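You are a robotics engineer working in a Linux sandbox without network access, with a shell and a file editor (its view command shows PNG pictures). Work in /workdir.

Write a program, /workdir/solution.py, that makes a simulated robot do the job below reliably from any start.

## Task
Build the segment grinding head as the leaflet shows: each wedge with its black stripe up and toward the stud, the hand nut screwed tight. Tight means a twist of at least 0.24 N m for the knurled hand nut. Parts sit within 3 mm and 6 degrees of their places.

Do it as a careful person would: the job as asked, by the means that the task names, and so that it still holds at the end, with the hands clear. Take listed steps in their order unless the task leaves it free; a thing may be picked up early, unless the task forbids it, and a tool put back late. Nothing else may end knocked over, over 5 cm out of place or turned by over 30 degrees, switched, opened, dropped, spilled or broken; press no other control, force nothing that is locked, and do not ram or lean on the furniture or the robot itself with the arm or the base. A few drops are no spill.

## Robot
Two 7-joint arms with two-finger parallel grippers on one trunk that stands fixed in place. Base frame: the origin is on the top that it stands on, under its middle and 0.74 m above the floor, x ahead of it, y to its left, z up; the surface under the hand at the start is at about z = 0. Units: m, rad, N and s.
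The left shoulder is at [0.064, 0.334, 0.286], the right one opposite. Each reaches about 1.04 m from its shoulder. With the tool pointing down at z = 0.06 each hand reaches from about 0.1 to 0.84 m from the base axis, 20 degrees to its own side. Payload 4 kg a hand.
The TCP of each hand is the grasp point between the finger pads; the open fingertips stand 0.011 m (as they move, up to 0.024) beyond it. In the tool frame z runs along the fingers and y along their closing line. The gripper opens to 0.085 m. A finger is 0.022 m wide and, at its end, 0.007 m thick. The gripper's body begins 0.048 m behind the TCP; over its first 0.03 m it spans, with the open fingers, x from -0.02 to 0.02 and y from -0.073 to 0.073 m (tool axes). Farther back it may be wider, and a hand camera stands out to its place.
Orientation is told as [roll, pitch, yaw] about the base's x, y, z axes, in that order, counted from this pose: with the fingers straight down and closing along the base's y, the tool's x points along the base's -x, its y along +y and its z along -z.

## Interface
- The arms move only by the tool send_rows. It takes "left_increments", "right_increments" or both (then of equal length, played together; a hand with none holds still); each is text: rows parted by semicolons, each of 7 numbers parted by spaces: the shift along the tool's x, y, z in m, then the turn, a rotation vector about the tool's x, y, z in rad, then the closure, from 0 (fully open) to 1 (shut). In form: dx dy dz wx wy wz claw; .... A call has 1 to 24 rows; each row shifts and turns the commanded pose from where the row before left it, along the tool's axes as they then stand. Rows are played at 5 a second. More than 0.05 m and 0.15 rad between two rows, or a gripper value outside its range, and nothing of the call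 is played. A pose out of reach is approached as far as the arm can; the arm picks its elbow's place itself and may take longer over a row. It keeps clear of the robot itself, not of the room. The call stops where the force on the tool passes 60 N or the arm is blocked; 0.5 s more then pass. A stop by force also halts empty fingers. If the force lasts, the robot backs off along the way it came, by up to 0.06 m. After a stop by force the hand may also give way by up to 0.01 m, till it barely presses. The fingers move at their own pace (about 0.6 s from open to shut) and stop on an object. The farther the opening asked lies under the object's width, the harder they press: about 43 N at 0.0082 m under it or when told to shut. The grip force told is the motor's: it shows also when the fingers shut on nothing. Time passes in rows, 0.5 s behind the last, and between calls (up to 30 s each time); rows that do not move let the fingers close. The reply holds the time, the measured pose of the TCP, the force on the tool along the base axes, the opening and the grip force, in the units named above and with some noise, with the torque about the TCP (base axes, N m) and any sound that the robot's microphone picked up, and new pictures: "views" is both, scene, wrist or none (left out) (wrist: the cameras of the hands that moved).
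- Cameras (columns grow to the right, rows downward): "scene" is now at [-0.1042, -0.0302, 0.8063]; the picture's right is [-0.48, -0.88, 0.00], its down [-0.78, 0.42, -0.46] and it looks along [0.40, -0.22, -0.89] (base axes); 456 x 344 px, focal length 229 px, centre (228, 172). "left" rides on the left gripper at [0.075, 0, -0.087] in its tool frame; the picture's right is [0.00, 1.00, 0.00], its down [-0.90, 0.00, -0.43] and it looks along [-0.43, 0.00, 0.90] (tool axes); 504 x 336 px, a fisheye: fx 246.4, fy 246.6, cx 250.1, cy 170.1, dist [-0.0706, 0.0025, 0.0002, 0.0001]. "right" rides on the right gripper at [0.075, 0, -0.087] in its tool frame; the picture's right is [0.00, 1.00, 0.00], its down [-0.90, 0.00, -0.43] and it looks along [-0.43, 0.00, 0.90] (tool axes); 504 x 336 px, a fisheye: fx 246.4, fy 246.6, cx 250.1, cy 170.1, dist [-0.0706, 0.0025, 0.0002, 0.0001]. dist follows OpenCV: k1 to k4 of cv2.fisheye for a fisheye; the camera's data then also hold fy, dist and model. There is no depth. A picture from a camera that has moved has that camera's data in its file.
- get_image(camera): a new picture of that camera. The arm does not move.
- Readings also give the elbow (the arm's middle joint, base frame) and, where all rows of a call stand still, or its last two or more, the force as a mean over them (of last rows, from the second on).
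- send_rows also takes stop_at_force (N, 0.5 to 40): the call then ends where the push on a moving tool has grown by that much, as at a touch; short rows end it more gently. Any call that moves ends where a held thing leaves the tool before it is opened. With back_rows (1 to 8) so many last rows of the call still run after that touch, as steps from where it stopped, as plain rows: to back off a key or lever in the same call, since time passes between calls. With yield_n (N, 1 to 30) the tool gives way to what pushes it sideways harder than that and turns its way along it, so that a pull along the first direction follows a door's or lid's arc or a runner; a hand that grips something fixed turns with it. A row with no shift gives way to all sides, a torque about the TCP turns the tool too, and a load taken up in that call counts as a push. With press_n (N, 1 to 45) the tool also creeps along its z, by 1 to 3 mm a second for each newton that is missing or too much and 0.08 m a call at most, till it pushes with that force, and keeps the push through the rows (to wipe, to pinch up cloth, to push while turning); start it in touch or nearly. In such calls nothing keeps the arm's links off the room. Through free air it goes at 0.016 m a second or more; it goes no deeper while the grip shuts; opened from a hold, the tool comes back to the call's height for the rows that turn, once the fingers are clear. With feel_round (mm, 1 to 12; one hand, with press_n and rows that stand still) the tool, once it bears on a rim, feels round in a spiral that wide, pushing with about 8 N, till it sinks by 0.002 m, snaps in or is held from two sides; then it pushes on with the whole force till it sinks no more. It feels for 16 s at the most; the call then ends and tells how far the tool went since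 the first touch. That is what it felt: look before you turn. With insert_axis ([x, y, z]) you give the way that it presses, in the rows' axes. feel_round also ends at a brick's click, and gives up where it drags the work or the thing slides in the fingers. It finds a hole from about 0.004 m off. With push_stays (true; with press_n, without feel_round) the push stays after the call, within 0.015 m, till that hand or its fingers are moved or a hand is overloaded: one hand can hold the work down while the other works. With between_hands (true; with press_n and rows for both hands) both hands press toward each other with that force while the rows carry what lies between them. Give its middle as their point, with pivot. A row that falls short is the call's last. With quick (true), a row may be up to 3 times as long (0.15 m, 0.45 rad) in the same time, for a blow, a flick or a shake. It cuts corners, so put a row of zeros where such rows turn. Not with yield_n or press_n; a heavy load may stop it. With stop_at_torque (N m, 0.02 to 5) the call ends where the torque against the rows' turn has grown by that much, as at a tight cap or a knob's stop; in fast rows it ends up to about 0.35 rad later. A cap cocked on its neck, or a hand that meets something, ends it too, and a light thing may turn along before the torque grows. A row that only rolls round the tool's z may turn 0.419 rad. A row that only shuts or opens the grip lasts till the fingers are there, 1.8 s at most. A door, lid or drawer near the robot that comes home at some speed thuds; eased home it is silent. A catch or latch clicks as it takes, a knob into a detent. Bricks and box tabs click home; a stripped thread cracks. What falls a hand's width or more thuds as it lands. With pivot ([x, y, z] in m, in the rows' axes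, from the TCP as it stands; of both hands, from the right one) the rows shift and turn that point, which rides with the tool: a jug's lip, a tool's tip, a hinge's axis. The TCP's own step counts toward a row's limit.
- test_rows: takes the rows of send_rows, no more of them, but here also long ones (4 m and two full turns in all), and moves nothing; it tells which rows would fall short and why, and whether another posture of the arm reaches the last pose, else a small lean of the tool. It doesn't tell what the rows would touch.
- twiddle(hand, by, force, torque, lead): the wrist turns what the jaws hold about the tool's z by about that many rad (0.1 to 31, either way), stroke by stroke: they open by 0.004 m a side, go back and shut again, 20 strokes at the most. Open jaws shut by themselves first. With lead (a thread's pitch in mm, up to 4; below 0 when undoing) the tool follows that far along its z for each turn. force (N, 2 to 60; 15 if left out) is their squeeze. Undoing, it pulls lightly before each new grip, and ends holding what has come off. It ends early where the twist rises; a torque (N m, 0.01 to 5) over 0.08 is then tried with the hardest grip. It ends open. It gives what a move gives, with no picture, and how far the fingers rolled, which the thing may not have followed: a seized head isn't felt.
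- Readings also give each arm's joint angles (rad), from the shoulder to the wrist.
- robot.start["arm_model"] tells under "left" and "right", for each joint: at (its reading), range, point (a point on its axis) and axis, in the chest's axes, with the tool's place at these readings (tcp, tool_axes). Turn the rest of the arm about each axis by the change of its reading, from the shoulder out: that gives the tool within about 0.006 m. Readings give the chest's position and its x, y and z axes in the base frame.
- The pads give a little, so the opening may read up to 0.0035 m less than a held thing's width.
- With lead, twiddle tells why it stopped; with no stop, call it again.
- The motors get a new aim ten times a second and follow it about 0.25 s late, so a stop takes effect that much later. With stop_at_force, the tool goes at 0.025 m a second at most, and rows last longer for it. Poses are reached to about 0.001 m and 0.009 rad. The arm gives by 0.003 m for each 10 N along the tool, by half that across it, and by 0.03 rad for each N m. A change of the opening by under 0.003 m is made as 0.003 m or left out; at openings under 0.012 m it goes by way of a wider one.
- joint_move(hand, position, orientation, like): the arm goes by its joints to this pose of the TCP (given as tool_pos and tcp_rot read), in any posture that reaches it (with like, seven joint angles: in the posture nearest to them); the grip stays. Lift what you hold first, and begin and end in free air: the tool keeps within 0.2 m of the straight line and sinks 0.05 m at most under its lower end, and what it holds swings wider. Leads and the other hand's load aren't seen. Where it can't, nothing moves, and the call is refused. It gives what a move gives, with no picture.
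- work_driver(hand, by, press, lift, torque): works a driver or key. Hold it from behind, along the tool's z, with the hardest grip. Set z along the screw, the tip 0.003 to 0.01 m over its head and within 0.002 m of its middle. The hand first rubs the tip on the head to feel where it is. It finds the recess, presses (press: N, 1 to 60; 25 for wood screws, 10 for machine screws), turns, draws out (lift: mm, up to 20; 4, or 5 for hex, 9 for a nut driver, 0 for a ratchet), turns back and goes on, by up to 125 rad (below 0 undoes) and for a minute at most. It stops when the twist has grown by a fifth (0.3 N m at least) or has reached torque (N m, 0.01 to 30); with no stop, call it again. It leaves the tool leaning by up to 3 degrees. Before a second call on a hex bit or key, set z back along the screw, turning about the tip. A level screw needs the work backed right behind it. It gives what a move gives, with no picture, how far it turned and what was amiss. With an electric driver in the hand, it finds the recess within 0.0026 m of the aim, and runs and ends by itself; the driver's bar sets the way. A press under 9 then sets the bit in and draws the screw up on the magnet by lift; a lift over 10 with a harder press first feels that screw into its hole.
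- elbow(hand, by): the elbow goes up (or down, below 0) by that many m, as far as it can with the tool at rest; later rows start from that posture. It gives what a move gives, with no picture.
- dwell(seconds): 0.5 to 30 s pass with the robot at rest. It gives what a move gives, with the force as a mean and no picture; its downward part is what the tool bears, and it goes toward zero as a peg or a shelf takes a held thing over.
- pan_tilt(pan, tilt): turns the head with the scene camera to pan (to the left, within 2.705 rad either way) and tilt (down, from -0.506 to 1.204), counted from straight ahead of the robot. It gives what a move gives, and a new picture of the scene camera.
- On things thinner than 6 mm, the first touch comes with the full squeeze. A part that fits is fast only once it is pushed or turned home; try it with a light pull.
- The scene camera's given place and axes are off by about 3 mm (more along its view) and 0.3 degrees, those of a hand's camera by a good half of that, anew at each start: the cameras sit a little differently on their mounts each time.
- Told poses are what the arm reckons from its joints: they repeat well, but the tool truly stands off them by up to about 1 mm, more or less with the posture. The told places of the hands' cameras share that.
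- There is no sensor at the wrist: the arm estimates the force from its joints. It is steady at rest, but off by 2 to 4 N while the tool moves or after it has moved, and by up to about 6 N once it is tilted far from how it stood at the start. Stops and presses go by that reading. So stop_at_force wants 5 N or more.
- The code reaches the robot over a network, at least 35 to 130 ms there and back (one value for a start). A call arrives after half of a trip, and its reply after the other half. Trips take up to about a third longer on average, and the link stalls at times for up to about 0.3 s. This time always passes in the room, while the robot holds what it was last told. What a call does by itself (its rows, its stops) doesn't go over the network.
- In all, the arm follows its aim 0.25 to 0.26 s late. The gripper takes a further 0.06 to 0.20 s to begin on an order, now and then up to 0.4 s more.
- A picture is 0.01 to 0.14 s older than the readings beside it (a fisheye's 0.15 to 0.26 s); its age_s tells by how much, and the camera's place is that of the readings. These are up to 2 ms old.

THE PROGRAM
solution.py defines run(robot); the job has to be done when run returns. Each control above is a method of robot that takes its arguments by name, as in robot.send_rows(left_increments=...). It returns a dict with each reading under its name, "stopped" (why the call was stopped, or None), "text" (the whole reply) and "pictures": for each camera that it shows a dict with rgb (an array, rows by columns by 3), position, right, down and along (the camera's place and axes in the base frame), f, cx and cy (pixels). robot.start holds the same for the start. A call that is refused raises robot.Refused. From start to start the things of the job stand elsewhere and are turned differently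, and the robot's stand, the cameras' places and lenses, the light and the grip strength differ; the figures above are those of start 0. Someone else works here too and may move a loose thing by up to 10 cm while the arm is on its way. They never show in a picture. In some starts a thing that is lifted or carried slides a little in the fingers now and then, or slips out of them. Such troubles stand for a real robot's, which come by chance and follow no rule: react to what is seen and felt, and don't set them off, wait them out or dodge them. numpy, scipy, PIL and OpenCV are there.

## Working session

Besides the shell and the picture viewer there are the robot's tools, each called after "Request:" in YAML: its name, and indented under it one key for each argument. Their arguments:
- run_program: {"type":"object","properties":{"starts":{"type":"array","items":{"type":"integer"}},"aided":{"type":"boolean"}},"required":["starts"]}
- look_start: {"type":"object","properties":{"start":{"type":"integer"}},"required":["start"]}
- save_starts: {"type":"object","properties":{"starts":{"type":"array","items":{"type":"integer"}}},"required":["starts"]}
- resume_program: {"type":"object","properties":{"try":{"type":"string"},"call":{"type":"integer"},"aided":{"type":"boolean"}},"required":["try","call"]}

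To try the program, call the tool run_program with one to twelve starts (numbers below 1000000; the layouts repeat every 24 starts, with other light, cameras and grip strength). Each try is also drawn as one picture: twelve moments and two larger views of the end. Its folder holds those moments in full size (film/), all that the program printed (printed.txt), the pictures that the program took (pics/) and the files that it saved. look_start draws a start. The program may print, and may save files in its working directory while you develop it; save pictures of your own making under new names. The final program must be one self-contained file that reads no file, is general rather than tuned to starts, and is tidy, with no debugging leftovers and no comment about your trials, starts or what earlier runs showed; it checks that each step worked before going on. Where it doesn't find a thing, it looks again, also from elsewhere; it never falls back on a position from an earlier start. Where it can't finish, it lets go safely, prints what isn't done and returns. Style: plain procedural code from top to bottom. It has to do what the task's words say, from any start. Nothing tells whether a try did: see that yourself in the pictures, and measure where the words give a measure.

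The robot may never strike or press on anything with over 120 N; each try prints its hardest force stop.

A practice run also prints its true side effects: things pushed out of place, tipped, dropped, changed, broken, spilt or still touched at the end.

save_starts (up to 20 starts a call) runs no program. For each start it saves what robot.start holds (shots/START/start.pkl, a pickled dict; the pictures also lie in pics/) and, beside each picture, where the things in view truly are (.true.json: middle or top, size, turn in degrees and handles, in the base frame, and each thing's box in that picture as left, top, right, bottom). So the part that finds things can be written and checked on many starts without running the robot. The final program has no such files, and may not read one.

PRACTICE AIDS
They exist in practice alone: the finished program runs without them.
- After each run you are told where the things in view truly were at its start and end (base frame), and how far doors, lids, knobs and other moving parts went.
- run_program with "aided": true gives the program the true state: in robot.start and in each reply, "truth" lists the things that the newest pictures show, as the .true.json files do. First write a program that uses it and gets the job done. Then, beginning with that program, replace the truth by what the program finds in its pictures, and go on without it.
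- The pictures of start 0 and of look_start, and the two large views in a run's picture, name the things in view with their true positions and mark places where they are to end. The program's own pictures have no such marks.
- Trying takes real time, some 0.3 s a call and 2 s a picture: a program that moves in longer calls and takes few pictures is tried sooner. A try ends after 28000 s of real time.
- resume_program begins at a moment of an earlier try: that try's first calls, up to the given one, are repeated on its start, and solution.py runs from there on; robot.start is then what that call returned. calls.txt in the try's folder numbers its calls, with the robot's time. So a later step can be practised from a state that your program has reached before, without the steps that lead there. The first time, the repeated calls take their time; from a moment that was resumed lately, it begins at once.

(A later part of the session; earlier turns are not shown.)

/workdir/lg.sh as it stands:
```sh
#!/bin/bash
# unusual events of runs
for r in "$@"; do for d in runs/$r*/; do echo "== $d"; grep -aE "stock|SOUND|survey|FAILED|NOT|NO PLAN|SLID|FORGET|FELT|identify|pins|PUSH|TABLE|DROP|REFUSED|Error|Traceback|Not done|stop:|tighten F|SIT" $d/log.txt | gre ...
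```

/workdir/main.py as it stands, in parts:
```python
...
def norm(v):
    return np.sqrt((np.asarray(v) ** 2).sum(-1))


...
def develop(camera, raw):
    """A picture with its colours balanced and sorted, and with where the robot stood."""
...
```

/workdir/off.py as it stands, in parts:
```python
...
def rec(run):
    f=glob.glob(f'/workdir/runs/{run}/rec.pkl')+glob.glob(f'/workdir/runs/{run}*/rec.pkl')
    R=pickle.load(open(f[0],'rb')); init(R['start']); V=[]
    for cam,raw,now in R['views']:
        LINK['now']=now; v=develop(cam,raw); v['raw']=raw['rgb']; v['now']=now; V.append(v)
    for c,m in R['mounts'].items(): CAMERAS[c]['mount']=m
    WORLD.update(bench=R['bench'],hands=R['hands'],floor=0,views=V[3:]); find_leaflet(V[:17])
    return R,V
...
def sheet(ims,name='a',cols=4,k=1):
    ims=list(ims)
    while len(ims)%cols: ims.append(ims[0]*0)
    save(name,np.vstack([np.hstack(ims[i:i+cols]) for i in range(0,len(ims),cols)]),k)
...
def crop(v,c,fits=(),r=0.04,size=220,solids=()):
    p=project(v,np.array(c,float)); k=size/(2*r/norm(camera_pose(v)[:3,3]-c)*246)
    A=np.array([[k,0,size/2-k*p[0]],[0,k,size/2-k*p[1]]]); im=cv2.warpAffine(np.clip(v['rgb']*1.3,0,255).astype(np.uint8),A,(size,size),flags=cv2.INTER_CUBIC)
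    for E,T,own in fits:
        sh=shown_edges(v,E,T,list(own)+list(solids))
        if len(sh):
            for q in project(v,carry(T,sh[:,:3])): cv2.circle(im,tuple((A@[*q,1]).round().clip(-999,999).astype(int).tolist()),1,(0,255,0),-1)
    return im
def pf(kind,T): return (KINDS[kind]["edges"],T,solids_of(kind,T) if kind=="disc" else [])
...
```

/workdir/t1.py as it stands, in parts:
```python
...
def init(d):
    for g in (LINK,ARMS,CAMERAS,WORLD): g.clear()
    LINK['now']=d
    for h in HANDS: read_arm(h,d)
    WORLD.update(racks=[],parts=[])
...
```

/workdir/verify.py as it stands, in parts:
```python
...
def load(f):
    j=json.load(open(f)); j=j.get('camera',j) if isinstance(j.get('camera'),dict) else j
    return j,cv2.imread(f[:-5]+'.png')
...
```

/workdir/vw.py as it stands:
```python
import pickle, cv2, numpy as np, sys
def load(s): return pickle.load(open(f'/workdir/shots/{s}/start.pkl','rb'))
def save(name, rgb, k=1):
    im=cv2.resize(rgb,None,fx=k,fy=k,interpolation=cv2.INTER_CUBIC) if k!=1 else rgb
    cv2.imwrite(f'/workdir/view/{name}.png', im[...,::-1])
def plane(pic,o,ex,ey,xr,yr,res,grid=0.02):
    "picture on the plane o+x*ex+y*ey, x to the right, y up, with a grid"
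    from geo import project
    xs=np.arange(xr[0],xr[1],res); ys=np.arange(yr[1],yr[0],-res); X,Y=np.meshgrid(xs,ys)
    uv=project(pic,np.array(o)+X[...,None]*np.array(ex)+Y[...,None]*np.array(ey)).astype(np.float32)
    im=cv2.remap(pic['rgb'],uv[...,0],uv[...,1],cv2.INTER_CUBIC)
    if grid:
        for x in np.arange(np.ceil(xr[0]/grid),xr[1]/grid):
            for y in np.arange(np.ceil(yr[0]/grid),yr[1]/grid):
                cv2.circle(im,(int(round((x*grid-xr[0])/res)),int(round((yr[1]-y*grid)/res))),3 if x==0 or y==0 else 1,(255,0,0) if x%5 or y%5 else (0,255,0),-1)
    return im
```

Request:
run_program:
  starts: [111,114,115,116,117,118,119,120,121,122,123,124]
  aided: true

```text
start 111: the program ran to its end; ended at 1055 s after 614 calls; force stops 0; side effects: none; picture: runs/032_start111/film.png
truly, at the start (base frame, m): grinding segment middle [0.263, 0.244, 0.043], turned -104.0 degrees; brass wedge middle [0.103, -0.225, 0.02], turned -47.0 degrees; grinding segment middle [0.122, 0.043, 0.043], turned -86.0 degrees; brass wedge middle [0.422, 0.233, 0.02], turned -15.0 degrees; grinding segment middle [0.155, 0.176, 0.043], turned -15.0 degrees; brass wedge middle [0.307, -0.264, 0.02], turned -155.0 degrees; grinding segment middle [0.1, 0.101, 0.043], turned 180.0 degrees; brass wedge middle [0.089, 0.243, 0.02], turned 24.0 degrees; grinding segment middle [0.422, 0.134, 0.043], turned -163.0 degrees; brass wedge middle [0.179, 0.242, 0.02], turned -177.0 degrees; grinding segment middle [0.134, 0.426, 0.043], turned 91.0 degrees; brass wedge middle [0.338, 0.25, 0.02], turned 116.0 degrees; drive pin middle [0.125, -0.126, 0.029], turned -179.0 degrees; drive pin middle [0.185, -0.125, 0.029], turned -179.0 degrees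; nylon sleeve middle [0.18, -0.211, 0.007], turned 68.0 degrees; clamp disc middle [0.375, 0.477, 0.013], turned -82.0 degrees
truly, at the end (base frame, m): grinding segment middle [0.232, 0.161, 0.078], turned 150.0 degrees; grinding segment middle [0.358, 0.088, 0.078], turned -30.0 degrees; grinding segment middle [0.232, 0.089, 0.078], turned 30.0 degrees; grinding segment middle [0.357, 0.161, 0.078], turned -150.0 degrees; grinding segment middle [0.295, 0.197, 0.078], turned -90.0 degrees; grinding segment middle [0.295, 0.053, 0.078], turned -90.0 degrees; drive pin middle [0.295, 0.157, 0.063], turned -164.0 degrees; clamp disc middle [0.295, 0.125, 0.083], turned -89.0 degrees; knurled hand nut middle [0.295, 0.125, 0.106], turned -64.0 degrees
The grinding head is built and the nut is tight.
VERDICT {'segment': (6, 1.3, 0), 'wedge': (6, 0.9, 0), 'pin': (2, 0.9, 0), 'sleeve': (1, 0.9, 0), 'disc': (1, 0.7, 0)}

start 114: the program ran to its end; ended at 1232 s after 799 calls; force stops 0; side effects: none; picture: runs/032_start114/film.png
truly, at the start (base frame, m): grinding segment middle [0.485, -0.167, 0.043], turned -71.0 degrees; brass wedge middle [0.472, -0.384, 0.02], turned -140.0 degrees; grinding segment middle [0.175, -0.261, 0.043], turned 135.0 degrees; brass wedge middle [0.142, -0.627, 0.02], turned 170.0 degrees; grinding segment middle [0.193, -0.433, 0.043], turned -3.0 degrees; brass wedge middle [0.164, -0.763, 0.02], turned 174.0 degrees; grinding segment middle [0.386, -0.294, 0.043], turned 93.0 degrees; brass wedge middle [0.278, -0.861, 0.02], turned -31.0 degrees; grinding segment middle [0.305, -0.304, 0.043], turned -84.0 degrees; brass wedge middle [0.493, -0.312, 0.02], turned -169.0 degrees; grinding segment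 middle [0.416, -0.09, 0.043], turned -161.0 degrees; brass wedge middle [0.214, -0.507, 0.015], turned -86.0 degrees; drive pin middle [0.204, -0.664, 0.029], turned -170.0 degrees; drive pin middle [0.264, -0.654, 0.029], turned -170.0 degrees; nylon sleeve middle [0.363, -0.669, 0.015], turned 161.0 degrees; clamp disc middle [0.199, -0.028, 0.013], turned 169.0 degrees
truly, at the end (base frame, m): grinding segment middle [0.407, -0.389, 0.078], turned -150.0 degrees; brass wedge middle [0.298, -0.453, 0.05], turned -150.0 degrees; grinding segment middle [0.345, -0.497, 0.078], turned 90.0 degrees; brass wedge middle [0.298, -0.398, 0.05], turned 150.0 degrees; grinding segment middle [0.345, -0.353, 0.078], turned 89.0 degrees; grinding segment middle [0.283, -0.461, 0.078], turned 30.0 degrees; grinding segment middle [0.283, -0.389, 0.078], turned -30.0 degrees; brass wedge middle [0.392, -0.398, 0.05], turned 30.0 degrees; grinding segment middle [0.407, -0.461, 0.078], turned 149.0 degrees; brass wedge middle [0.392, -0.452, 0.05], turned -30.0 degrees; drive pin middle [0.345, -0.458, 0.063], turned -126.0 degrees; drive pin middle [0.345, -0.393, 0.063], turned -140.0 degrees; nylon sleeve middle [0.345, -0.425, 0.063], turned 105.0 degrees; clamp disc middle [0.345, -0.424, 0.083], turned 89.0 degrees; knurled hand nut middle [0.345, -0.425, 0.106], turned 85.0 degrees
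The grinding head is built and the nut is tight.
VERDICT {'segment': (7, 144.7, 0), 'wedge': (4, 1.4, 0), 'pin': (2, 1.3, 0), 'sleeve': (1, 0.6, 0), 'disc': (1, 0.9, 0), 'nut': (1, 0.2, 0)}

start 115: the program ran to its end; ended at 863 s after 542 calls; force stops 0; side effects: none; picture: runs/032_start115/film.png
truly, at the start (base frame, m): grinding segment middle [0.084, -0.227, 0.043], turned -156.0 degrees; brass wedge middle [0.176, -0.321, 0.02], turned 48.0 degrees; grinding segment middle [0.21, -0.395, 0.043], turned -144.0 degrees; brass wedge middle [0.467, -0.417, 0.02], turned 149.0 degrees; grinding segment middle [0.556, -0.228, 0.043], turned -34.0 degrees; brass wedge middle [0.462, -0.689, 0.02], turned -54.0 degrees; grinding segment middle [0.4, -0.128, 0.043], turned 152.0 degrees; brass wedge middle [0.314, -0.725, 0.02], turned 98.0 degrees; grinding segment middle [0.479, -0.329, 0.043], turned -162.0 degrees; brass wedge middle [0.173, -0.652, 0.02], turned 30.0 degrees; grinding segment middle [0.394, -0.293, 0.043], turned 179.0 degrees; brass wedge middle [0.176, -0.706, 0.02], turned 26.0 degrees; drive pin middle [0.298, -0.632, 0.029], turned -178.0 degrees; drive pin middle [0.358, -0.629, 0.029], turned -178.0 degrees; nylon sleeve middle [0.255, -0.752, 0.007], turned 164.0 degrees; clamp disc middle [0.203, -0.041, 0.013], turned -86.0 degrees
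truly, at the end (base frame, m): grinding segment middle [0.408, -0.461, 0.078], turned 150.0 degrees; brass wedge middle [0.392, -0.398, 0.05], turned 30.0 degrees; grinding segment middle [0.282, -0.389, 0.078], turned 150.0 degrees; brass wedge middle [0.298, -0.452, 0.05], turned -150.0 degrees; grinding segment middle [0.345, -0.497, 0.078], turned -90.0 degrees; brass wedge middle [0.392, -0.452, 0.05], turned -30.0 degrees; grinding segment middle [0.407, -0.389, 0.078], turned 29.0 degrees; brass wedge middle [0.298, -0.398, 0.05], turned 150.0 degrees; grinding segment middle [0.345, -0.353, 0.078], turned -90.0 degrees; brass wedge middle [0.346, -0.371, 0.05], turned 90.0 degrees; grinding segment middle [0.283, -0.461, 0.078], turned -149.0 degrees; brass wedge middle [0.345, -0.48, 0.05], turned -90.0 degrees; drive pin middle [0.345, -0.457, 0.063], turned -117.0 degrees; drive pin middle [0.345, -0.393, 0.063], turned -156.0 degrees; nylon sleeve middle [0.345, -0.425, 0.063], turned -149.0 degrees; clamp disc middle [0.345, -0.424, 0.083], turned -90.0 degrees
The grinding head is built and the nut is tight.
VERDICT {'segment': (6, 1.8, 0), 'wedge': (6, 1.6, 0), 'pin': (2, 1.3, 0), 'sleeve': (1, 1.3, 0), 'disc': (1, 1.6, 0)}

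start 116: the program ran to its end; ended at 970 s after 609 calls; force stops 0; side effects: none; picture: runs/032_start116/film.png
truly, at the start (base frame, m): grinding segment middle [0.094, -0.615, 0.043], turned 63.0 degrees; brass wedge middle [0.153, -0.708, 0.02], turned 102.0 degrees; grinding segment middle [0.317, -0.328, 0.043], turned 179.0 degrees; brass wedge middle [0.413, -0.823, 0.02], turned 60.0 degrees; grinding segment middle [0.109, -0.432, 0.043], turned 157.0 degrees; brass wedge middle [0.243, -0.788, 0.02], turned 143.0 degrees; grinding segment middle [0.438, -0.157, 0.043], turned -119.0 degrees; brass wedge middle [0.319, -0.829, 0.02], turned 89.0 degrees; grinding segment middle [0.197, -0.338, 0.009], turned 140.0 degrees; brass wedge middle [0.444, -0.369, 0.02], turned -128.0 degrees; grinding segment middle [0.143, -0.359, 0.043], turned 85.0 degrees; brass wedge middle [0.167, -0.398, 0.02], turned 92.0 degrees; drive pin middle [0.251, -0.699, 0.029], turned -167.0 degrees; drive pin middle [0.309, -0.686, 0.029], turned -167.0 degrees; nylon sleeve middle [0.407, -0.469, 0.007], turned -147.0 degrees; clamp disc middle [0.212, -0.1, 0.013], turned -68.0 degrees
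truly, at the end (base frame, m): grinding segment middle [0.233, -0.511, 0.078], turned 30.0 degrees; grinding segment middle [0.295, -0.403, 0.078], turned 89.0 degrees; grinding segment middle [0.233, -0.439, 0.078], turned 149.0 degrees; grinding segment middle [0.358, -0.439, 0.078], turned -150.0 degrees; brass wedge middle [0.248, -0.448, 0.05], turned 150.0 degrees; grinding segment middle [0.295, -0.547, 0.078], turned -90.0 degrees; grinding segment middle [0.358, -0.511, 0.078], turned -30.0 degrees; brass wedge middle [0.342, -0.502, 0.05], turned -30.0 degrees; drive pin middle [0.295, -0.507, 0.063], turned -122.0 degrees; drive pin middle [0.295, -0.444, 0.063], turned -121.0 degrees; clamp disc middle [0.295, -0.476, 0.083], turned 90.0 degrees; knurled hand nut middle [0.295, -0.475, 0.106], turned 15.0 degrees
The grinding head is built and the nut is tight.
VERDICT {'segment': (7, 162.9, 0), 'wedge': (6, 126.0, 13), 'disc': (1, 0.8, 0), 'nut': (1, 0.7, 0), 'pin': (1, 0.9, 0)}

start 117: the program ran to its end; ended at 995 s after 605 calls; force stops 0; side effects: none; picture: runs/032_start117/film.png
truly, at the start (base frame, m): grinding segment middle [0.029, 0.158, 0.043], turned -133.0 degrees; brass wedge middle [0.124, 0.283, 0.02], turned 75.0 degrees; grinding segment middle [0.371, 0.251, 0.043], turned 176.0 degrees; brass wedge middle [0.216, 0.303, 0.02], turned 17.0 degrees; grinding segment middle [0.051, 0.225, 0.043], turned 90.0 degrees; brass wedge middle [0.137, 0.148, 0.02], turned -60.0 degrees; grinding segment middle [0.378, 0.136, 0.043], turned 120.0 degrees; brass wedge middle [0.356, 0.066, 0.02], turned 45.0 degrees; grinding segment middle [0.045, 0.497, 0.043], turned -85.0 degrees; brass wedge middle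 [0.277, -0.196, 0.02], turned 174.0 degrees; grinding segment middle [0.366, 0.334, 0.043], turned 75.0 degrees; brass wedge middle [0.252, -0.113, 0.02], turned -138.0 degrees; drive pin middle [0.19, -0.056, 0.029], turned 180.0 degrees; drive pin middle [0.25, -0.056, 0.029], turned 180.0 degrees; nylon sleeve middle [0.173, 0.057, 0.007], turned -174.0 degrees; clamp disc middle [0.199, 0.582, 0.013], turned -95.0 degrees
truly, at the end (base frame, m): grinding segment middle [0.246, 0.247, 0.078], turned -90.0 degrees; grinding segment middle [0.183, 0.139, 0.078], turned -151.0 degrees; grinding segment middle [0.307, 0.14, 0.078], turned 150.0 degrees; grinding segment middle [0.183, 0.21, 0.078], turned 150.0 degrees; grinding segment middle [0.244, 0.103, 0.078], turned 90.0 degrees; grinding segment middle [0.307, 0.21, 0.078], turned 30.0 degrees; clamp disc middle [0.245, 0.175, 0.083], turned 90.0 degrees; knurled hand nut middle [0.245, 0.175, 0.106], turned -52.0 degrees
The grinding head is built and the nut is tight.
VERDICT {'segment': (7, 181.5, 0), 'wedge': (7, 148.5, 0), 'pin': (1, 1.6, 0), 'disc': (1, 0.7, 0), 'nut': (1, 0.7, 0)}

start 118: the program ran to its end; ended at 911 s after 588 calls; force stops 0; side effects: none; picture: runs/032_start118/film.png
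truly, at the start (base frame, m): grinding segment middle [0.539, -0.175, 0.043], turned 81.0 degrees; brass wedge middle [0.263, -0.311, 0.02], turned 28.0 degrees; grinding segment middle [0.428, -0.124, 0.043], turned -53.0 degrees; brass wedge middle [0.202, -0.502, 0.02], turned 59.0 degrees; grinding segment middle [0.209, -0.33, 0.043], turned -129.0 degrees; brass wedge middle [0.125, -0.386, 0.02], turned 52.0 degrees; grinding segment middle [0.462, -0.386, 0.043], turned -32.0 degrees; brass wedge middle [0.518, -0.721, 0.02], turned 87.0 degrees; grinding segment middle [0.137, -0.237, 0.043], turned -108.0 degrees; brass wedge middle [0.198, -0.417, 0.02], turned 144.0 degrees; grinding segment middle [0.459, -0.316, 0.043], turned -105.0 degrees; brass wedge middle [0.37, -0.308, 0.02], turned -3.0 degrees; drive pin middle [0.26, -0.679, 0.029], turned 176.0 degrees; drive pin middle [0.32, -0.683, 0.029], turned 176.0 degrees; nylon sleeve middle [0.302, -0.532, 0.007], turned -146.0 degrees; clamp disc middle [0.218, -0.049, 0.013], turned 139.0 degrees
truly, at the end (base frame, m): grinding segment middle [0.407, -0.461, 0.078], turned -30.0 degrees; brass wedge middle [0.345, -0.371, 0.05], turned 90.0 degrees; grinding segment middle [0.345, -0.497, 0.078], turned -90.0 degrees; brass wedge middle [0.298, -0.453, 0.05], turned -150.0 degrees; grinding segment middle [0.345, -0.353, 0.078], turned -90.0 degrees; brass wedge middle [0.391, -0.453, 0.05], turned -30.0 degrees; grinding segment middle [0.282, -0.39, 0.078], turned -29.0 degrees; brass wedge middle [0.392, -0.399, 0.05], turned 30.0 degrees; grinding segment middle [0.407, -0.39, 0.078], turned -149.0 degrees; brass wedge middle [0.298, -0.399, 0.05], turned 150.0 degrees; grinding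 segment middle [0.282, -0.462, 0.078], turned -150.0 degrees; brass wedge middle [0.344, -0.479, 0.05], turned -90.0 degrees; drive pin middle [0.345, -0.457, 0.063], turned -140.0 degrees; drive pin middle [0.344, -0.393, 0.063], turned -170.0 degrees; clamp disc middle [0.345, -0.426, 0.083], turned 92.0 degrees; knurled hand nut middle [0.345, -0.425, 0.106], turned 151.0 degrees
The grinding head is built and the nut is tight.
VERDICT {'segment': (7, 145.6, 0), 'wedge': (6, 174.1, 4), 'disc': (1, 0.6, 0), 'nut': (1, 1.0, 0)}

start 119: the program ran to its end; ended at 876 s after 564 calls; force stops 0; side effects: none; picture: runs/032_start119/film.png
truly, at the start (base frame, m): grinding segment middle [0.176, -0.213, 0.043], turned 33.0 degrees; brass wedge middle [0.202, -0.529, 0.02], turned -83.0 degrees; grinding segment middle [0.439, -0.116, 0.043], turned -77.0 degrees; brass wedge middle [0.342, -0.305, 0.02], turned 107.0 degrees; grinding segment middle [0.489, -0.327, 0.009], turned 139.0 degrees; brass wedge middle [0.484, -0.728, 0.02], turned 22.0 degrees; grinding segment middle [0.16, -0.343, 0.043], turned 114.0 degrees; brass wedge middle [0.49, -0.445, 0.02], turned 37.0 degrees; grinding segment middle [0.198, -0.406, 0.043], turned 106.0 degrees; brass wedge middle [0.176, -0.803, 0.02], turned 94.0 degrees; grinding segment middle [0.473, -0.384, 0.043], turned -29.0 degrees; brass wedge middle [0.309, -0.543, 0.02], turned 63.0 degrees; drive pin middle [0.275, -0.652, 0.029], turned 180.0 degrees; drive pin middle [0.335, -0.652, 0.029], turned 180.0 degrees; nylon sleeve middle [0.215, -0.594, 0.007], turned -33.0 degrees; clamp disc middle [0.249, -0.074, 0.013], turned 173.0 degrees
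truly, at the end (base frame, m): 
The grinding head is built and the nut is tight.

start 120: the program ran to its end; ended at 799 s after 498 calls; force stops 0; side effects: none; picture: runs/032_start120/film.png
truly, at the start (base frame, m): grinding segment middle [0.011, -0.172, 0.043], turned 40.0 degrees; brass wedge middle [0.252, -0.768, 0.02], turned -113.0 degrees; grinding segment middle [0.534, -0.137, 0.043], turned 90.0 degrees; brass wedge middle [0.154, -0.606, 0.02], turned 155.0 degrees; grinding segment middle [0.151, -0.375, 0.043], turned 122.0 degrees; brass wedge middle [0.153, -0.471, 0.02], turned 179.0 degrees; grinding segment middle [0.117, -0.267, 0.043], turned 5.0 degrees; brass wedge middle [0.174, -0.522, 0.02], turned 8.0 degrees; grinding segment middle [0.414, -0.451, 0.043], turned 137.0 degrees; brass wedge middle [0.355, -0.482, 0.02], turned 165.0 degrees; grinding segment middle [0.259, -0.255, 0.043], turned -73.0 degrees; brass wedge middle [0.242, -0.48, 0.02], turned 64.0 degrees; drive pin middle [0.242, -0.604, 0.029], turned 177.0 degrees; drive pin middle [0.302, -0.607, 0.029], turned 177.0 degrees; nylon sleeve middle [0.372, -0.701, 0.007], turned 148.0 degrees; clamp disc middle [0.443, 0.004, 0.013], turned -32.0 degrees
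truly, at the end (base frame, m): grinding segment middle [0.357, -0.339, 0.078], turned 30.0 degrees; brass wedge middle [0.342, -0.402, 0.05], turned -30.0 degrees; grinding segment middle [0.295, -0.447, 0.078], turned 91.0 degrees; grinding segment middle [0.233, -0.339, 0.078], turned 150.0 degrees; brass wedge middle [0.248, -0.402, 0.05], turned -150.0 degrees; grinding segment middle [0.357, -0.411, 0.078], turned -29.0 degrees; brass wedge middle [0.295, -0.321, 0.05], turned 90.0 degrees; grinding segment middle [0.295, -0.303, 0.078], turned 90.0 degrees; brass wedge middle [0.295, -0.429, 0.05], turned -90.0 degrees; grinding segment middle [0.232, -0.411, 0.078], turned -150.0 degrees; brass wedge middle [0.248, -0.348, 0.05], turned 150.0 degrees; drive pin middle [0.294, -0.407, 0.063], turned 177.0 degrees; nylon sleeve middle [0.295, -0.374, 0.063], turned -125.0 degrees; clamp disc middle [0.295, -0.375, 0.083], turned -90.0 degrees; knurled hand nut middle [0.295, -0.375, 0.106], turned 144.0 degrees
The grinding head is built and the nut is tight.
VERDICT {'segment': (7, 145.0, 0), 'wedge': (5, 0.5, 0), 'pin': (2, 1.3, 0), 'sleeve': (1, 1.3, 0), 'disc': (1, 0.2, 0), 'nut': (1, 0.2, 0)}

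start 121: the program ran to its end; ended at 1178 s after 774 calls; force stops 0; side effects: none; picture: runs/032_start121/film.png
truly, at the start (base frame, m): grinding segment middle [0.152, -0.31, 0.043], turned -150.0 degrees; brass wedge middle [0.21, -0.4, 0.02], turned 161.0 degrees; grinding segment middle [0.471, -0.473, 0.043], turned -103.0 degrees; brass wedge middle [0.367, -0.739, 0.02], turned 1.0 degrees; grinding segment middle [0.226, -0.317, 0.043], turned -73.0 degrees; brass wedge middle [0.159, -0.601, 0.02], turned -120.0 degrees; grinding segment middle [0.486, -0.432, 0.043], turned 89.0 degrees; brass wedge middle [0.498, -0.592, 0.02], turned -148.0 degrees; grinding segment middle [0.439, -0.312, 0.043], turned 75.0 degrees; brass wedge middle [0.325, -0.751, 0.02], turned -73.0 degrees; grinding segment middle [0.297, -0.299, 0.043], turned 55.0 degrees; brass wedge middle [0.178, -0.509, 0.02], turned -34.0 degrees; drive pin middle [0.275, -0.652, 0.029], turned 180.0 degrees; drive pin middle [0.335, -0.652, 0.029], turned 180.0 degrees; nylon sleeve middle [0.431, -0.52, 0.011], turned 150.0 degrees; clamp disc middle [0.223, -0.078, 0.013], turned 75.0 degrees
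truly, at the end (base frame, m): grinding segment middle [0.407, -0.389, 0.078], turned -151.0 degrees; brass wedge middle [0.298, -0.398, 0.05], turned 150.0 degrees; grinding segment middle [0.345, -0.497, 0.078], turned 90.0 degrees; brass wedge middle [0.392, -0.398, 0.05], turned 30.0 degrees; grinding segment middle [0.344, -0.353, 0.078], turned -90.0 degrees; grinding segment middle [0.283, -0.389, 0.078], turned 150.0 degrees; brass wedge middle [0.298, -0.452, 0.05], turned -150.0 degrees; grinding segment middle [0.282, -0.461, 0.078], turned 29.0 degrees; brass wedge middle [0.392, -0.452, 0.05], turned -30.0 degrees; grinding segment middle [0.407, -0.46, 0.078], turned -30.0 degrees; brass wedge middle [0.345, -0.371, 0.05], turned 90.0 degrees; drive pin middle [0.344, -0.457, 0.063], turned -151.0 degrees; drive pin middle [0.345, -0.393, 0.063], turned 180.0 degrees; nylon sleeve middle [0.345, -0.425, 0.063], turned 79.0 degrees; clamp disc middle [0.345, -0.425, 0.083], turned 90.0 degrees; knurled hand nut middle [0.345, -0.425, 0.106], turned 67.0 degrees
The grinding head is built and the nut is tight.
VERDICT {'segment': (7, 144.0, 0), 'wedge': (5, 146.9, 1), 'pin': (2, 1.4, 0), 'sleeve': (1, 1.0, 0), 'disc': (1, 0.9, 0), 'nut': (1, 0.9, 0)}

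start 122: the program ran to its end; ended at 1021 s after 597 calls; force stops 0; side effects: none; picture: runs/032_start122/film.png
truly, at the start (base frame, m): grinding segment middle [0.044, 0.13, 0.043], turned 128.0 degrees; brass wedge middle [0.437, -0.109, 0.02], turned 21.0 degrees; grinding segment middle [0.05, 0.466, 0.043], turned -19.0 degrees; brass wedge middle [0.264, -0.139, 0.02], turned -85.0 degrees; grinding segment middle [0.076, 0.185, 0.043], turned -71.0 degrees; brass wedge middle [0.271, 0.067, 0.02], turned 122.0 degrees; grinding segment middle [0.248, 0.294, 0.043], turned 76.0 degrees; brass wedge middle [0.363, -0.149, 0.02], turned 141.0 degrees; grinding segment middle [0.125, 0.278, 0.043], turned -172.0 degrees; brass wedge middle [0.1, 0.015, 0.02], turned 168.0 degrees; grinding segment middle [0.377, 0.237, 0.043], turned 3.0 degrees; brass wedge middle [0.125, -0.135, 0.02], turned 37.0 degrees; drive pin middle [0.175, -0.052, 0.029], turned -180.0 degrees; drive pin middle [0.235, -0.052, 0.029], turned -180.0 degrees; nylon sleeve middle [0.136, 0.104, 0.007], turned 92.0 degrees; clamp disc middle [0.347, 0.52, 0.013], turned 14.0 degrees
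truly, at the end (base frame, m): grinding segment middle [0.245, 0.103, 0.078], turned 90.0 degrees; grinding segment middle [0.307, 0.139, 0.078], turned 150.0 degrees; grinding segment middle [0.307, 0.212, 0.078], turned 30.0 degrees; grinding segment middle [0.245, 0.247, 0.078], turned 90.0 degrees; grinding segment middle [0.182, 0.212, 0.078], turned 150.0 degrees; grinding segment middle [0.183, 0.138, 0.078], turned 30.0 degrees; clamp disc middle [0.244, 0.175, 0.083], turned -90.0 degrees; knurled hand nut middle [0.245, 0.175, 0.106], turned -32.0 degrees; knurled arbor nut middle [0.165, 0.68, 0.022], turned -180.0 degrees
The grinding head is built and the nut is tight.
VERDICT {'segment': (6, 2.4, 0), 'wedge': (7, 142.4, 0), 'pin': (2, 1.3, 0), 'disc': (1, 1.8, 0), 'nut': (1, 1.1, 0)}

start 123: the program ran to its end; ended at 896 s after 564 calls; force stops 0; side effects: none; picture: runs/032_start123/film.png
truly, at the start (base frame, m): grinding segment middle [0.238, -0.328, 0.043], turned -47.0 degrees; brass wedge middle [0.473, -0.756, 0.02], turned 63.0 degrees; grinding segment middle [0.296, -0.225, 0.049], turned 0.0 degrees; brass wedge middle [0.477, -0.473, 0.02], turned -83.0 degrees; grinding segment middle [0.458, -0.154, 0.043], turned 83.0 degrees; brass wedge middle [0.135, -0.413, 0.02], turned 94.0 degrees; grinding segment middle [0.458, -0.306, 0.043], turned -122.0 degrees; brass wedge middle [0.306, -0.713, 0.02], turned -81.0 degrees; grinding segment middle [0.156, -0.204, 0.043], turned -145.0 degrees; brass wedge middle [0.122, -0.665, 0.02], turned 146.0 degrees; grinding segment middle [0.334, -0.293, 0.043], turned 61.0 degrees; brass wedge middle [0.268, -0.802, 0.02], turned -29.0 degrees; drive pin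 middle [0.253, -0.626, 0.029], turned 177.0 degrees; drive pin middle [0.313, -0.629, 0.029], turned 177.0 degrees; nylon sleeve middle [0.485, -0.393, 0.007], turned -4.0 degrees; clamp disc middle [0.426, -0.037, 0.013], turned -101.0 degrees
truly, at the end (base frame, m): grinding segment middle [0.282, -0.461, 0.078], turned 30.0 degrees; brass wedge middle [0.392, -0.399, 0.05], turned 30.0 degrees; grinding segment middle [0.344, -0.497, 0.078], turned -90.0 degrees; brass wedge middle [0.298, -0.452, 0.05], turned -150.0 degrees; grinding segment middle [0.407, -0.389, 0.078], turned 30.0 degrees; brass wedge middle [0.345, -0.479, 0.05], turned -90.0 degrees; grinding segment middle [0.345, -0.353, 0.078], turned -90.0 degrees; grinding segment middle [0.407, -0.461, 0.078], turned 151.0 degrees; brass wedge middle [0.298, -0.399, 0.05], turned 151.0 degrees; grinding segment middle [0.282, -0.389, 0.078], turned -30.0 degrees; brass wedge middle [0.392, -0.452, 0.05], turned -30.0 degrees; drive pin middle [0.345, -0.458, 0.063], turned -153.0 degrees; drive pin middle [0.344, -0.394, 0.063], turned -153.0 degrees; nylon sleeve middle [0.345, -0.425, 0.063], turned -1.0 degrees; clamp disc middle [0.345, -0.425, 0.083], turned -90.0 degrees; knurled hand nut middle [0.345, -0.425, 0.106], turned 82.0 degrees
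The grinding head is built and the nut is tight.
VERDICT {'segment': (7, 144.9, 0), 'wedge': (5, 122.5, 3), 'pin': (2, 1.2, 0), 'sleeve': (1, 0.7, 0), 'disc': (1, 0.5, 0), 'nut': (1, 0.5, 0)}

start 124: the program ran to its end; ended at 935 s after 631 calls; force stops 0; side effects: none; picture: runs/032_start124/film.png
truly, at the start (base frame, m): grinding segment middle [0.163, -0.354, 0.043], turned -121.0 degrees; brass wedge middle [0.178, -0.48, 0.02], turned -144.0 degrees; grinding segment middle [0.19, -0.415, 0.043], turned -87.0 degrees; brass wedge middle [0.461, -0.632, 0.02], turned 5.0 degrees; grinding segment middle [0.154, -0.187, 0.043], turned 150.0 degrees; brass wedge middle [0.102, -0.602, 0.02], turned 112.0 degrees; grinding segment middle [0.232, -0.124, 0.043], turned -178.0 degrees; brass wedge middle [0.436, -0.714, 0.02], turned 4.0 degrees; grinding segment middle [0.375, -0.298, 0.043], turned 143.0 degrees; brass wedge middle [0.495, -0.537, 0.02], turned -107.0 degrees; grinding segment middle [0.262, -0.311, 0.043], turned 138.0 degrees; brass wedge middle [0.47, -0.364, 0.02], turned 143.0 degrees; drive pin middle [0.251, -0.618, 0.029], turned 176.0 degrees; drive pin middle [0.311, -0.623, 0.029], turned 176.0 degrees; nylon sleeve middle [0.377, -0.774, 0.007], turned -42.0 degrees; clamp disc middle [0.459, -0.079, 0.013], turned -178.0 degrees
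truly, at the end (base frame, m): grinding segment middle [0.407, -0.388, 0.078], turned -150.0 degrees; brass wedge middle [0.344, -0.479, 0.05], turned -90.0 degrees; grinding segment middle [0.344, -0.353, 0.078], turned -89.0 degrees; brass wedge middle [0.344, -0.371, 0.05], turned 90.0 degrees; grinding segment middle [0.344, -0.497, 0.078], turned 90.0 degrees; brass wedge middle [0.391, -0.398, 0.05], turned 30.0 degrees; grinding segment middle [0.407, -0.462, 0.078], turned -30.0 degrees; brass wedge middle [0.391, -0.453, 0.05], turned -30.0 degrees; grinding segment middle [0.282, -0.39, 0.078], turned 149.0 degrees; brass wedge middle [0.298, -0.398, 0.05], turned 150.0 degrees; grinding segment middle [0.282, -0.461, 0.078], turned -150.0 degrees; brass wedge middle [0.297, -0.452, 0.05], turned -150.0 degrees; drive pin middle [0.344, -0.457, 0.063], turned -154.0 degrees; drive pin middle [0.344, -0.394, 0.063], turned 175.0 degrees; nylon sleeve middle [0.344, -0.425, 0.063], turned 20.0 degrees; clamp disc middle [0.344, -0.425, 0.083], turned 90.0 degrees
The grinding head is built and the nut is tight.
VERDICT {'segment': (6, 1.3, 0), 'wedge': (6, 0.8, 0), 'pin': (2, 1.0, 0), 'sleeve': (1, 0.6, 0), 'disc': (1, 0.3, 0)}
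```

```bash
cd /workdir; N=14 W=100 ./lg.sh 032 | grep -v "TABLE cost\|identify"; python verify.py 032
```

```text
== runs/032_start111/
[ 113.3] stock {'wedge': (0, 2)} ['left', 'right']
[ 722.2] FELT [ 0.88 1.2 -0.81] None
[ 822.9] FELT [-0.09 -0.12 7.99] None
== runs/032_start114/
[ 73.0] stock {'wedge rack': (0, 1), 'wedge': (0, 1), 'sleeve': (0, 1)} ['right']
[ 285.6] stop: send_rows
[ 287.0] FORGET wedge by note [146. 113. 180.]
[ 289.1] TAKE FAILED 0.03 0.0
== runs/032_start115/
[ 69.7] stock {'pin': (0, 1)} ['right']
[ 119.3] pins [('0.21', '[ -47.4 -206.7 22.7] ', 'T [-1. -0.2 6.3] tilt 0 (mine 0)'
[ 332.3] SLID [-1. 0. 2.2] -1.6 T [-1.5 -1.2 0.5] tilt 0 (mine 2)
[ 360.7] SLID [-0.7 -0. 3.6] -0.92 T [-1.1 -0.2 1.9] tilt 1 (mine 1)
[ 436.9] SLID [ 1.8 -0. -0.1] 2.98 T [-2.8 1.7 -5.6] tilt 0 (mine 3)
[ 456.4] FELT [3.18 0.59 5.21]
[ 477.3] SLID [-0. 0. 2.2] -0.0 T [-0.4 -0.1 2. ] tilt 1 (mine 1)
[ 652.4] FELT [-0.01 -0.1 9.88]
== runs/032_start116/
[ 69.2] stock {'disc': (0, 1)} ['right']
[ 464.0] CLOSE IN FAILED
[ 673.7] SLID [ 2.2 -0. -0.1] 1.15 T [0.1 0.9 0.3] tilt 0 (mine 1)
== runs/032_start117/
[ 512.0] CLOSE IN FAILED
== runs/032_start118/
[ 340.7] REFUSED joint_move it found no way there; nothing moved
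[ 340.7] CLOSE IN FAILED
[ 412.5] TAKE FAILED 0.0 0.0469
[ 568.0] SLID [1.5 0. 5.5] 0.23 T [1.4 0.7 0.1] tilt 0 (mine 0)
[ 616.6] FELT [-0.77 -0.5 -0.77]
== runs/032_start119/
[ 308.8] SLID [-0.9 0. 2.9] -1.6 T [0.4 0.2 0.2] tilt 1 (mine 2)
[ 546.3] SLID [ 0.9 0. -1. ] 6.88 T [-0.4 0.8 0.1] tilt 180 (mine 7)
[ 546.3] DELIVER FAILED held
[ 550.8] SLID [ 0.9 -0. -2.7] 0.46 T [ 0.9 0.8 -4.2] tilt 97 (mine 90)
[ 574.5] SLID [ 1.1 0. -3.8] 7.33 T [-0.2 4. 1.6] tilt 180 (mine 7)
[ 574.5] DELIVER FAILED held
== runs/032_start120/
[ 66.8] stock {'wedge rack': (0, 1)} ['right']
== runs/032_start121/
[ 64.9] stock {'segment': (0, 1)} ['right']
[ 171.8] SLID [ 9.6 -0. 3.8] 0.92 T [-0.7 -4.3 9.7] tilt 68 (mine 1)
[ 203.5] FELT [ 2.13 0.56 47.59] None
[ 229.8] FELT [ 0.06 4.99 47.64] None
[ 233.1] INSERT FAILED
[ 234.8] DELIVER FAILED held
[ 379.7] SLID [ 0.2 -0. 0.7] -3.67 T [-0.3 -0.1 -2. ] tilt 1 (mine 4)
[ 511.8] stop: send_rows
[ 513.5] FORGET segment by note [126. -47. 205.]
[ 515.6] TAKE FAILED 0.05 0.0
[ 558.4] SLID [2.5 0. 1.2] -0.23 T [4.2 2. 1.6] tilt 171 (mine 0)
== runs/032_start122/
[ 118.4] stock {'wedge': (0, 2)} ['left', 'right']
[ 616.5] SLID [ 0.2 0. -4.2] -0.46 T [-1.5 -0.1 -4.3] tilt 0 (mine 0)
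[ 620.5] SLID [0.2 0. 2.5] -1.38 T [-0.8 -0.7 -1.9] tilt 0 (mine 2)
[ 769.9] FELT [-0.54 -0.39 7.71] None
== runs/032_start123/
[ 68.6] stock {'segment': (0, 1)} ['right']
[ 370.7] TAKE FAILED 0.0 0.0468
[ 605.2] SLID [ 0.3 -0. 1. ] 2.98 T [-0.1 -0.2 1.4] tilt 0 (mine 3)
[ 607.4] SLID [-1.6 0. 0.4] -2.52 T [0.8 0.5 1.6] tilt 3 (mine 2)
== runs/032_start124/
[ 225.3] SLID [ 1.5 -0. 1.7] 1.6 T [-1.5 -0.7 -1.5] tilt 0 (mine 2)
[ 313.8] stop: send_rows
[ 314.9] FORGET wedge by note [ 92. -290. 147.]
[ 317.0] TAKE FAILED 0.0299 0.0
[ 373.7] SLID [1.8 0. 0.1] 2.75 T [-2. 1. 0.5] tilt 1 (mine 3)
[ 575.0] stop: send_rows
[ 576.3] FORGET segment by note [ 3. 208. 245.]
[ 579.1] DELIVER FAILED lost
```

View /workdir/view/a.png

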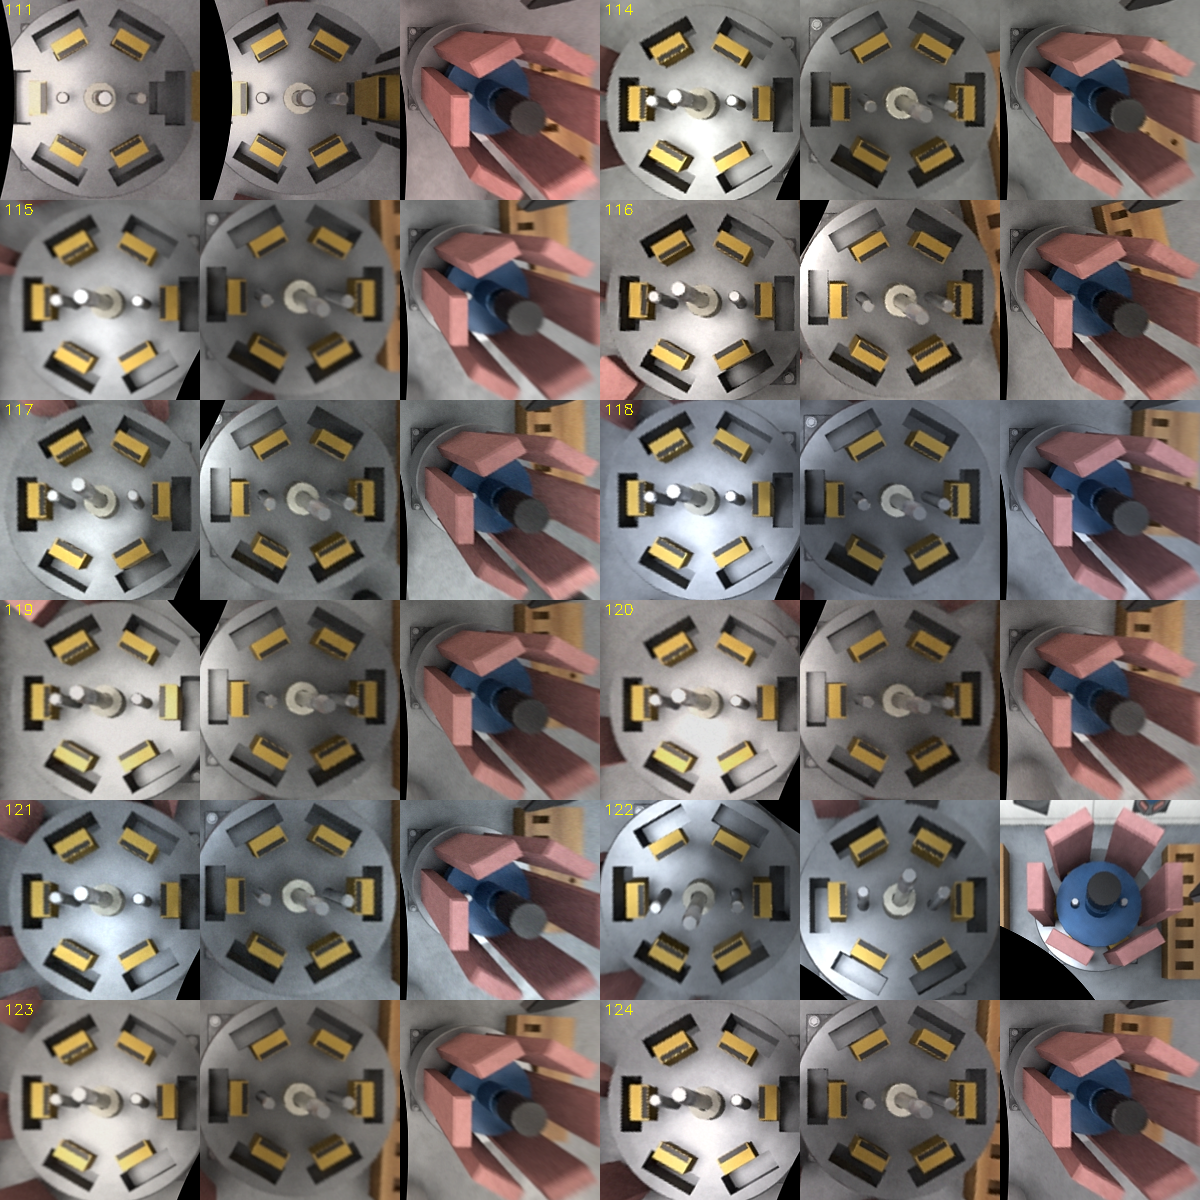

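```bash
cd /workdir; cat lg2.sh; W=150 ./lg2.sh 032_start118 385 440; W=150 ./lg2.sh 032_start123 355 400; W=150 ./lg2.sh 032_start121 140 290;  W=150 ./lg2.sh 032_start119 525 610
```

```text
#!/bin/bash
# log of a run between two times
awk -v a=$2 -v b=$3 '{t=substr($0,2,6)+0} t>=a&&t<=b' runs/$1*/log.txt | grep -av "${X:-grip \[\| jm \|sink\|by examine\|  confirm}" | sed 's/ #[0-9]*\]/]/; s/  */ /g; s/TRUE off/T/; s/ stopped in row.*: the \(.*\);.*/ \1/; s/up \[-*0\. -*0\. 1\.\]//' | cut -c1-${W:-120} | awk '{k=$1 $2 $3 $4 $5} k!=p{print} {p=k}' | head -${N:-50}
[ 397.3] plan disc right head cost 1.5 [-126.8 375.8 13. ]  w 38 tilt 0
[ 412.5] TAKE FAILED 0.0 0.0469
[ 426.0] identify disc 3 0.58 [-53.5 374.3 13. ]  T [0.2 0.7 0. ] tilt 0 (mine 0)
[ 426.0] plan disc right head cost 1.8 [-53.5 374.3 13. ]  w 38 tilt 0
[ 356.7] plan disc right head cost 1.1 [ 80.2 387.7 13. ] up [ 0. -0. 1.] w 38 tilt 0
[ 370.7] TAKE FAILED 0.0 0.0468
[ 386.3] identify disc 3 0.58 [157.9 396.6 12.9]  T [0.3 0. 0.1] tilt 0 (mine 0)
[ 386.3] plan disc right head cost 1.6 [157.9 396.6 12.9]  w 38 tilt 0
[ 157.1] plan sleeve right head cost 8.0 [ 86.2 -95.4 14. ] up [ 0.32 -0.95 0. ] w 28 tilt 31
[ 171.8] SLID [ 9.6 -0. 3.8] 0.92 T [-0.7 -4.3 9.7] tilt 68 (mine 1)
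[ 203.5] FELT [ 2.13 0.56 47.59] None
[ 229.8] FELT [ 0.06 4.99 47.64] None
[ 233.1] INSERT FAILED
[ 234.8] DELIVER FAILED held
[ 234.8] set down
[ 262.3] identify sleeve 3 0.51 [ 19.5 327.7 6.5] up [-0. -0. -1.] T [-0. -0.6 0.5] tilt 0 (mine 0)
[ 262.3] plan sleeve right head cost 1.5 [ 19.5 327.7 6.5] up [-0. -0. -1.] w 28 tilt 0
[ 530.6] plan segment right head cost 3.7 [143.7 98.6 9. ] up [-0.76 0.65 -0. ] w 50 tilt 15
[ 546.3] SLID [ 0.9 0. -1. ] 6.88 T [-0.4 0.8 0.1] tilt 180 (mine 7)
[ 546.3] DELIVER FAILED held
[ 546.3] set down
[ 550.8] SLID [ 0.9 -0. -2.7] 0.46 T [ 0.9 0.8 -4.2] tilt 97 (mine 90)
[ 560.7] plan segment right head cost 3.4 [-180.9 -339.6 9. ] up [ 0.71 0.71 -0. ] w 50 tilt 15
[ 574.5] SLID [ 1.1 0. -3.8] 7.33 T [-0.2 4. 1.6] tilt 180 (mine 7)
[ 574.5] DELIVER FAILED held
[ 574.5] set down
[ 601.6] identify segment 3 0.39 [-179.1 -338.5 8.9] up [-0.71 -0.7 -0. ] T [ 0.1 -0.2 0.1] tilt 90 (mine 90)
[ 601.6] plan segment right head cost 3.5 [-179.1 -338.5 8.9] up [-0.71 -0.7 -0. ] w 50 tilt 15
```

```bash
cd /workdir; W=150 ./lg2.sh 032_start119 601 700; cat t45.py | head -40; cat t1.py | head -30
```

```text
[ 601.6] identify segment 3 0.39 [-179.1 -338.5 8.9] up [-0.71 -0.7 -0. ] T [ 0.1 -0.2 0.1] tilt 90 (mine 90)
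[ 601.6] plan segment right head cost 3.5 [-179.1 -338.5 8.9] up [-0.71 -0.7 -0. ] w 50 tilt 15
[ 638.8] plan nut right head cost 1.0 [ -16.1 -403.3 10. ]  w 36 tilt 0
[ 661.1] stop: send_rows stopped in row 2 (right hand): it sank and bears again, or is held from two sides; the commanded pose is now the measured one
[ 667.9] FELT [ 0.43 0.05 10.48] stopped in row 2 (right hand): it sank and bears again, or is held fro
"stripe contrast at the last look before a pick; slide statistics"
from t18 import *
out=[];cs=[]
for f in sorted(glob.glob('runs/029*/rec.pkl')+glob.glob('runs/030*/rec.pkl')):
    run=f.split('/')[1]; R=pickle.load(open(f,'rb')); init(R['start']); WORLD.update(hands=R['hands'],floor=0,leaflet=R['travels'][-1]['world']['leaflet'])
    for c,raw,now in R['views'][:10]: LINK['now']=now; develop(c,raw)
    for c,m in R['mounts'].items(): CAMERAS[c]['mount']=m
    for k in R['kept']:
        v=k['view']; WORLD.update(parts=k['parts'],bench=k['bench'])
        if k['tag']=='pick' and k['kind']=='wedge':
            me=min([p for p in k['parts'] if p['pose'] is not None],key=lambda p:difference(p['pose'],k['T'])[0])
            c=mark_contrast('wedge',[v],k['T'],trunk_solids()+bench_solids()+part_solids([me])); cs.append(round(c,2))
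            if c<.5: print(run,k['now']['clock'],round(c,2),k['T'][2,2].round(1))
        if k['tag'] in('held','slid') and k['true']:
            c=np.array(min(k['true'],key=lambda t:norm(t[0]-k['T0'][:3,3]))[0])
            if norm(c-k['T0'][:3,3])<.02: out.append((run,k['now']['clock'],k['kind'],k['wide'],k['tag'],norm(c-k['T0'][:3,3])*1000,norm(c-k['T'][:3,3])*1000))
print(len(cs),np.quantile(cs,[.1,.25,.5]))
for kind in ORDER:
    o=[x for x in out if x[2]==kind]; s=[x for x in o if x[4]=='slid']
    print(kind,len(o),'slid',[(round(x[5],1),round(x[6],1)) for x in s],'missed',[round(x[5],1) for x in o if x[4]=='held' and x[5]>2.5])
from vw import *
import main as M, time
from main import *
np.set_printoptions(precision=3,suppress=True)
def init(d):
    for g in (LINK,ARMS,CAMERAS,WORLD): g.clear()
    LINK['now']=d
    for h in HANDS: read_arm(h,d)
    WORLD.update(racks=[],parts=[])
if __name__=='__main__':
  for s in range(24):
    d=load(s); init(d); t=time.time()
    views=[develop(c,p) for c,p in d['pictures'].items()]
    G=guess_benches(views); b,sc=match_head(views[0],G[0])
    f=lambda T:(T[:2,3],round(np.degrees(np.arctan2(T[1,0],T[0,0]))))
    print(s,len(G),*f(G[0]),*f(b),round(sc,2),round(time.time()-t,1))
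```

```bash
cd /workdir; cat > t48.py <<'E'
"all SLID events of the last batches with truth: error before and after (mm, deg)"
from t18 import *
ims=[];n=0
for f in sorted(glob.glob('runs/029*/rec.pkl')+glob.glob('runs/030*/rec.pkl')+glob.glob('runs/032*/rec.pkl')):
    run=f.split('/')[1]; R=pickle.load(open(f,'rb')); init(R['start'])
    for c,raw,now in R['views'][:10]: LINK['now']=now; develop(c,raw)
    for c,m in R['mounts'].items(): CAMERAS[c]['mount']=m
    for k in R['kept']:
        if k['tag']=='slid' and k['true']:
            c,y,t=min(k['true'],key=lambda t:norm(t[0]-k['T0'][:3,3])); c=np.array(c)
            tl=lambda T:np.degrees(np.arccos(np.clip(T[2,2],-1,1)))
            e=[min(abs(t-tl(T)),abs(180-t-tl(T))) for T in (k['T0'],k['T'])]
            bad=e[1]>e[0]+2.5 or norm(c-k['T'][:3,3])>norm(c-k['T0'][:3,3])+.0015
            n+=1
            if bad:
                print(run[4:],round(k['now']['clock']),k['kind'],round(k['wide']*1000),'mm %.1f>%.1f'%(norm(c-k['T0'][:3,3])*1000,norm(c-k['T'][:3,3])*1000),'deg %.0f>%.0f'%tuple(e))
                if e[1]>e[0]+2.5:
                    v=k['view']; v={**v,'clear':np.ones_like(v['clear'])}
                    ims+=[crop(v,k['T'][:3,3],[pf(k['kind'],T)],r=.06,size=300) for T in (k['T0'],k['T'])]
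print(n); sheet(ims[:12],cols=4)
E
python t48.py
```

```text
start64 734 segment 50 mm 1.4>2.0 deg 0>5
start64 739 segment 50 mm 1.3>2.0 deg 0>4
start65 151 pin 10 mm 0.6>3.6 deg 0>3
start66 104 pin 10 mm 0.9>4.1 deg 0>0
start68 613 segment 50 mm 0.6>0.6 deg 0>4
start69 153 pin 10 mm 2.4>5.0 deg 0>1
start69 675 segment 50 mm 1.1>3.2 deg 0>0
start69 831 segment 50 mm 0.3>5.0 deg 0>0
start71 132 pin 10 mm 1.6>3.4 deg 0>3
start73 98 pin 10 mm 1.7>2.9 deg 0>3
start74 669 segment 18 mm 0.4>2.9 deg 0>0
start79 595 segment 50 mm 1.1>1.3 deg 0>3
start80 136 pin 10 mm 2.0>3.6 deg 0>3
start82 585 segment 18 mm 0.7>2.3 deg 0>1
start83 102 pin 10 mm 1.4>3.0 deg 0>2
start83 130 pin 10 mm 1.4>4.3 deg 0>3
start84 128 pin 10 mm 1.1>4.4 deg 0>0
start86 141 pin 10 mm 1.2>2.7 deg 0>0
start87 185 pin 10 mm 0.5>2.3 deg 0>1
start87 642 segment 50 mm 0.7>2.4 deg 1>0
start87 776 segment 50 mm 0.6>2.8 deg 0>1
start89 157 pin 10 mm 0.9>5.5 deg 0>1
start89 491 wedge 30 mm 0.8>2.9 deg 1>0
start89 856 wedge 30 mm 0.7>2.9 deg 5>3
start89 1035 disc 38 mm 0.7>3.7 deg 0>1
start89 1233 segment 50 mm 0.6>6.6 deg 0>1
start98 188 pin 10 mm 0.4>2.3 deg 0>1
start115 437 segment 50 mm 6.7>6.5 deg 0>3
start115 477 segment 50 mm 0.4>2.1 deg 0>0
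start119 546 segment 50 mm 0.8>0.9 deg 0>7
start119 551 segment 50 mm 1.5>4.4 deg 7>7
start119 574 segment 50 mm 1.6>4.3 deg 0>7
start121 172 sleeve 28 mm 2.9>10.6 deg 68>67
start121 642 segment 50 mm 0.5>2.4 deg 0>4
start121 870 segment 50 mm 1.1>1.6 deg 0>7
start121 879 segment 50 mm 1.4>3.6 deg 7>7
start122 616 segment 50 mm 0.7>4.6 deg 0>0
110
```

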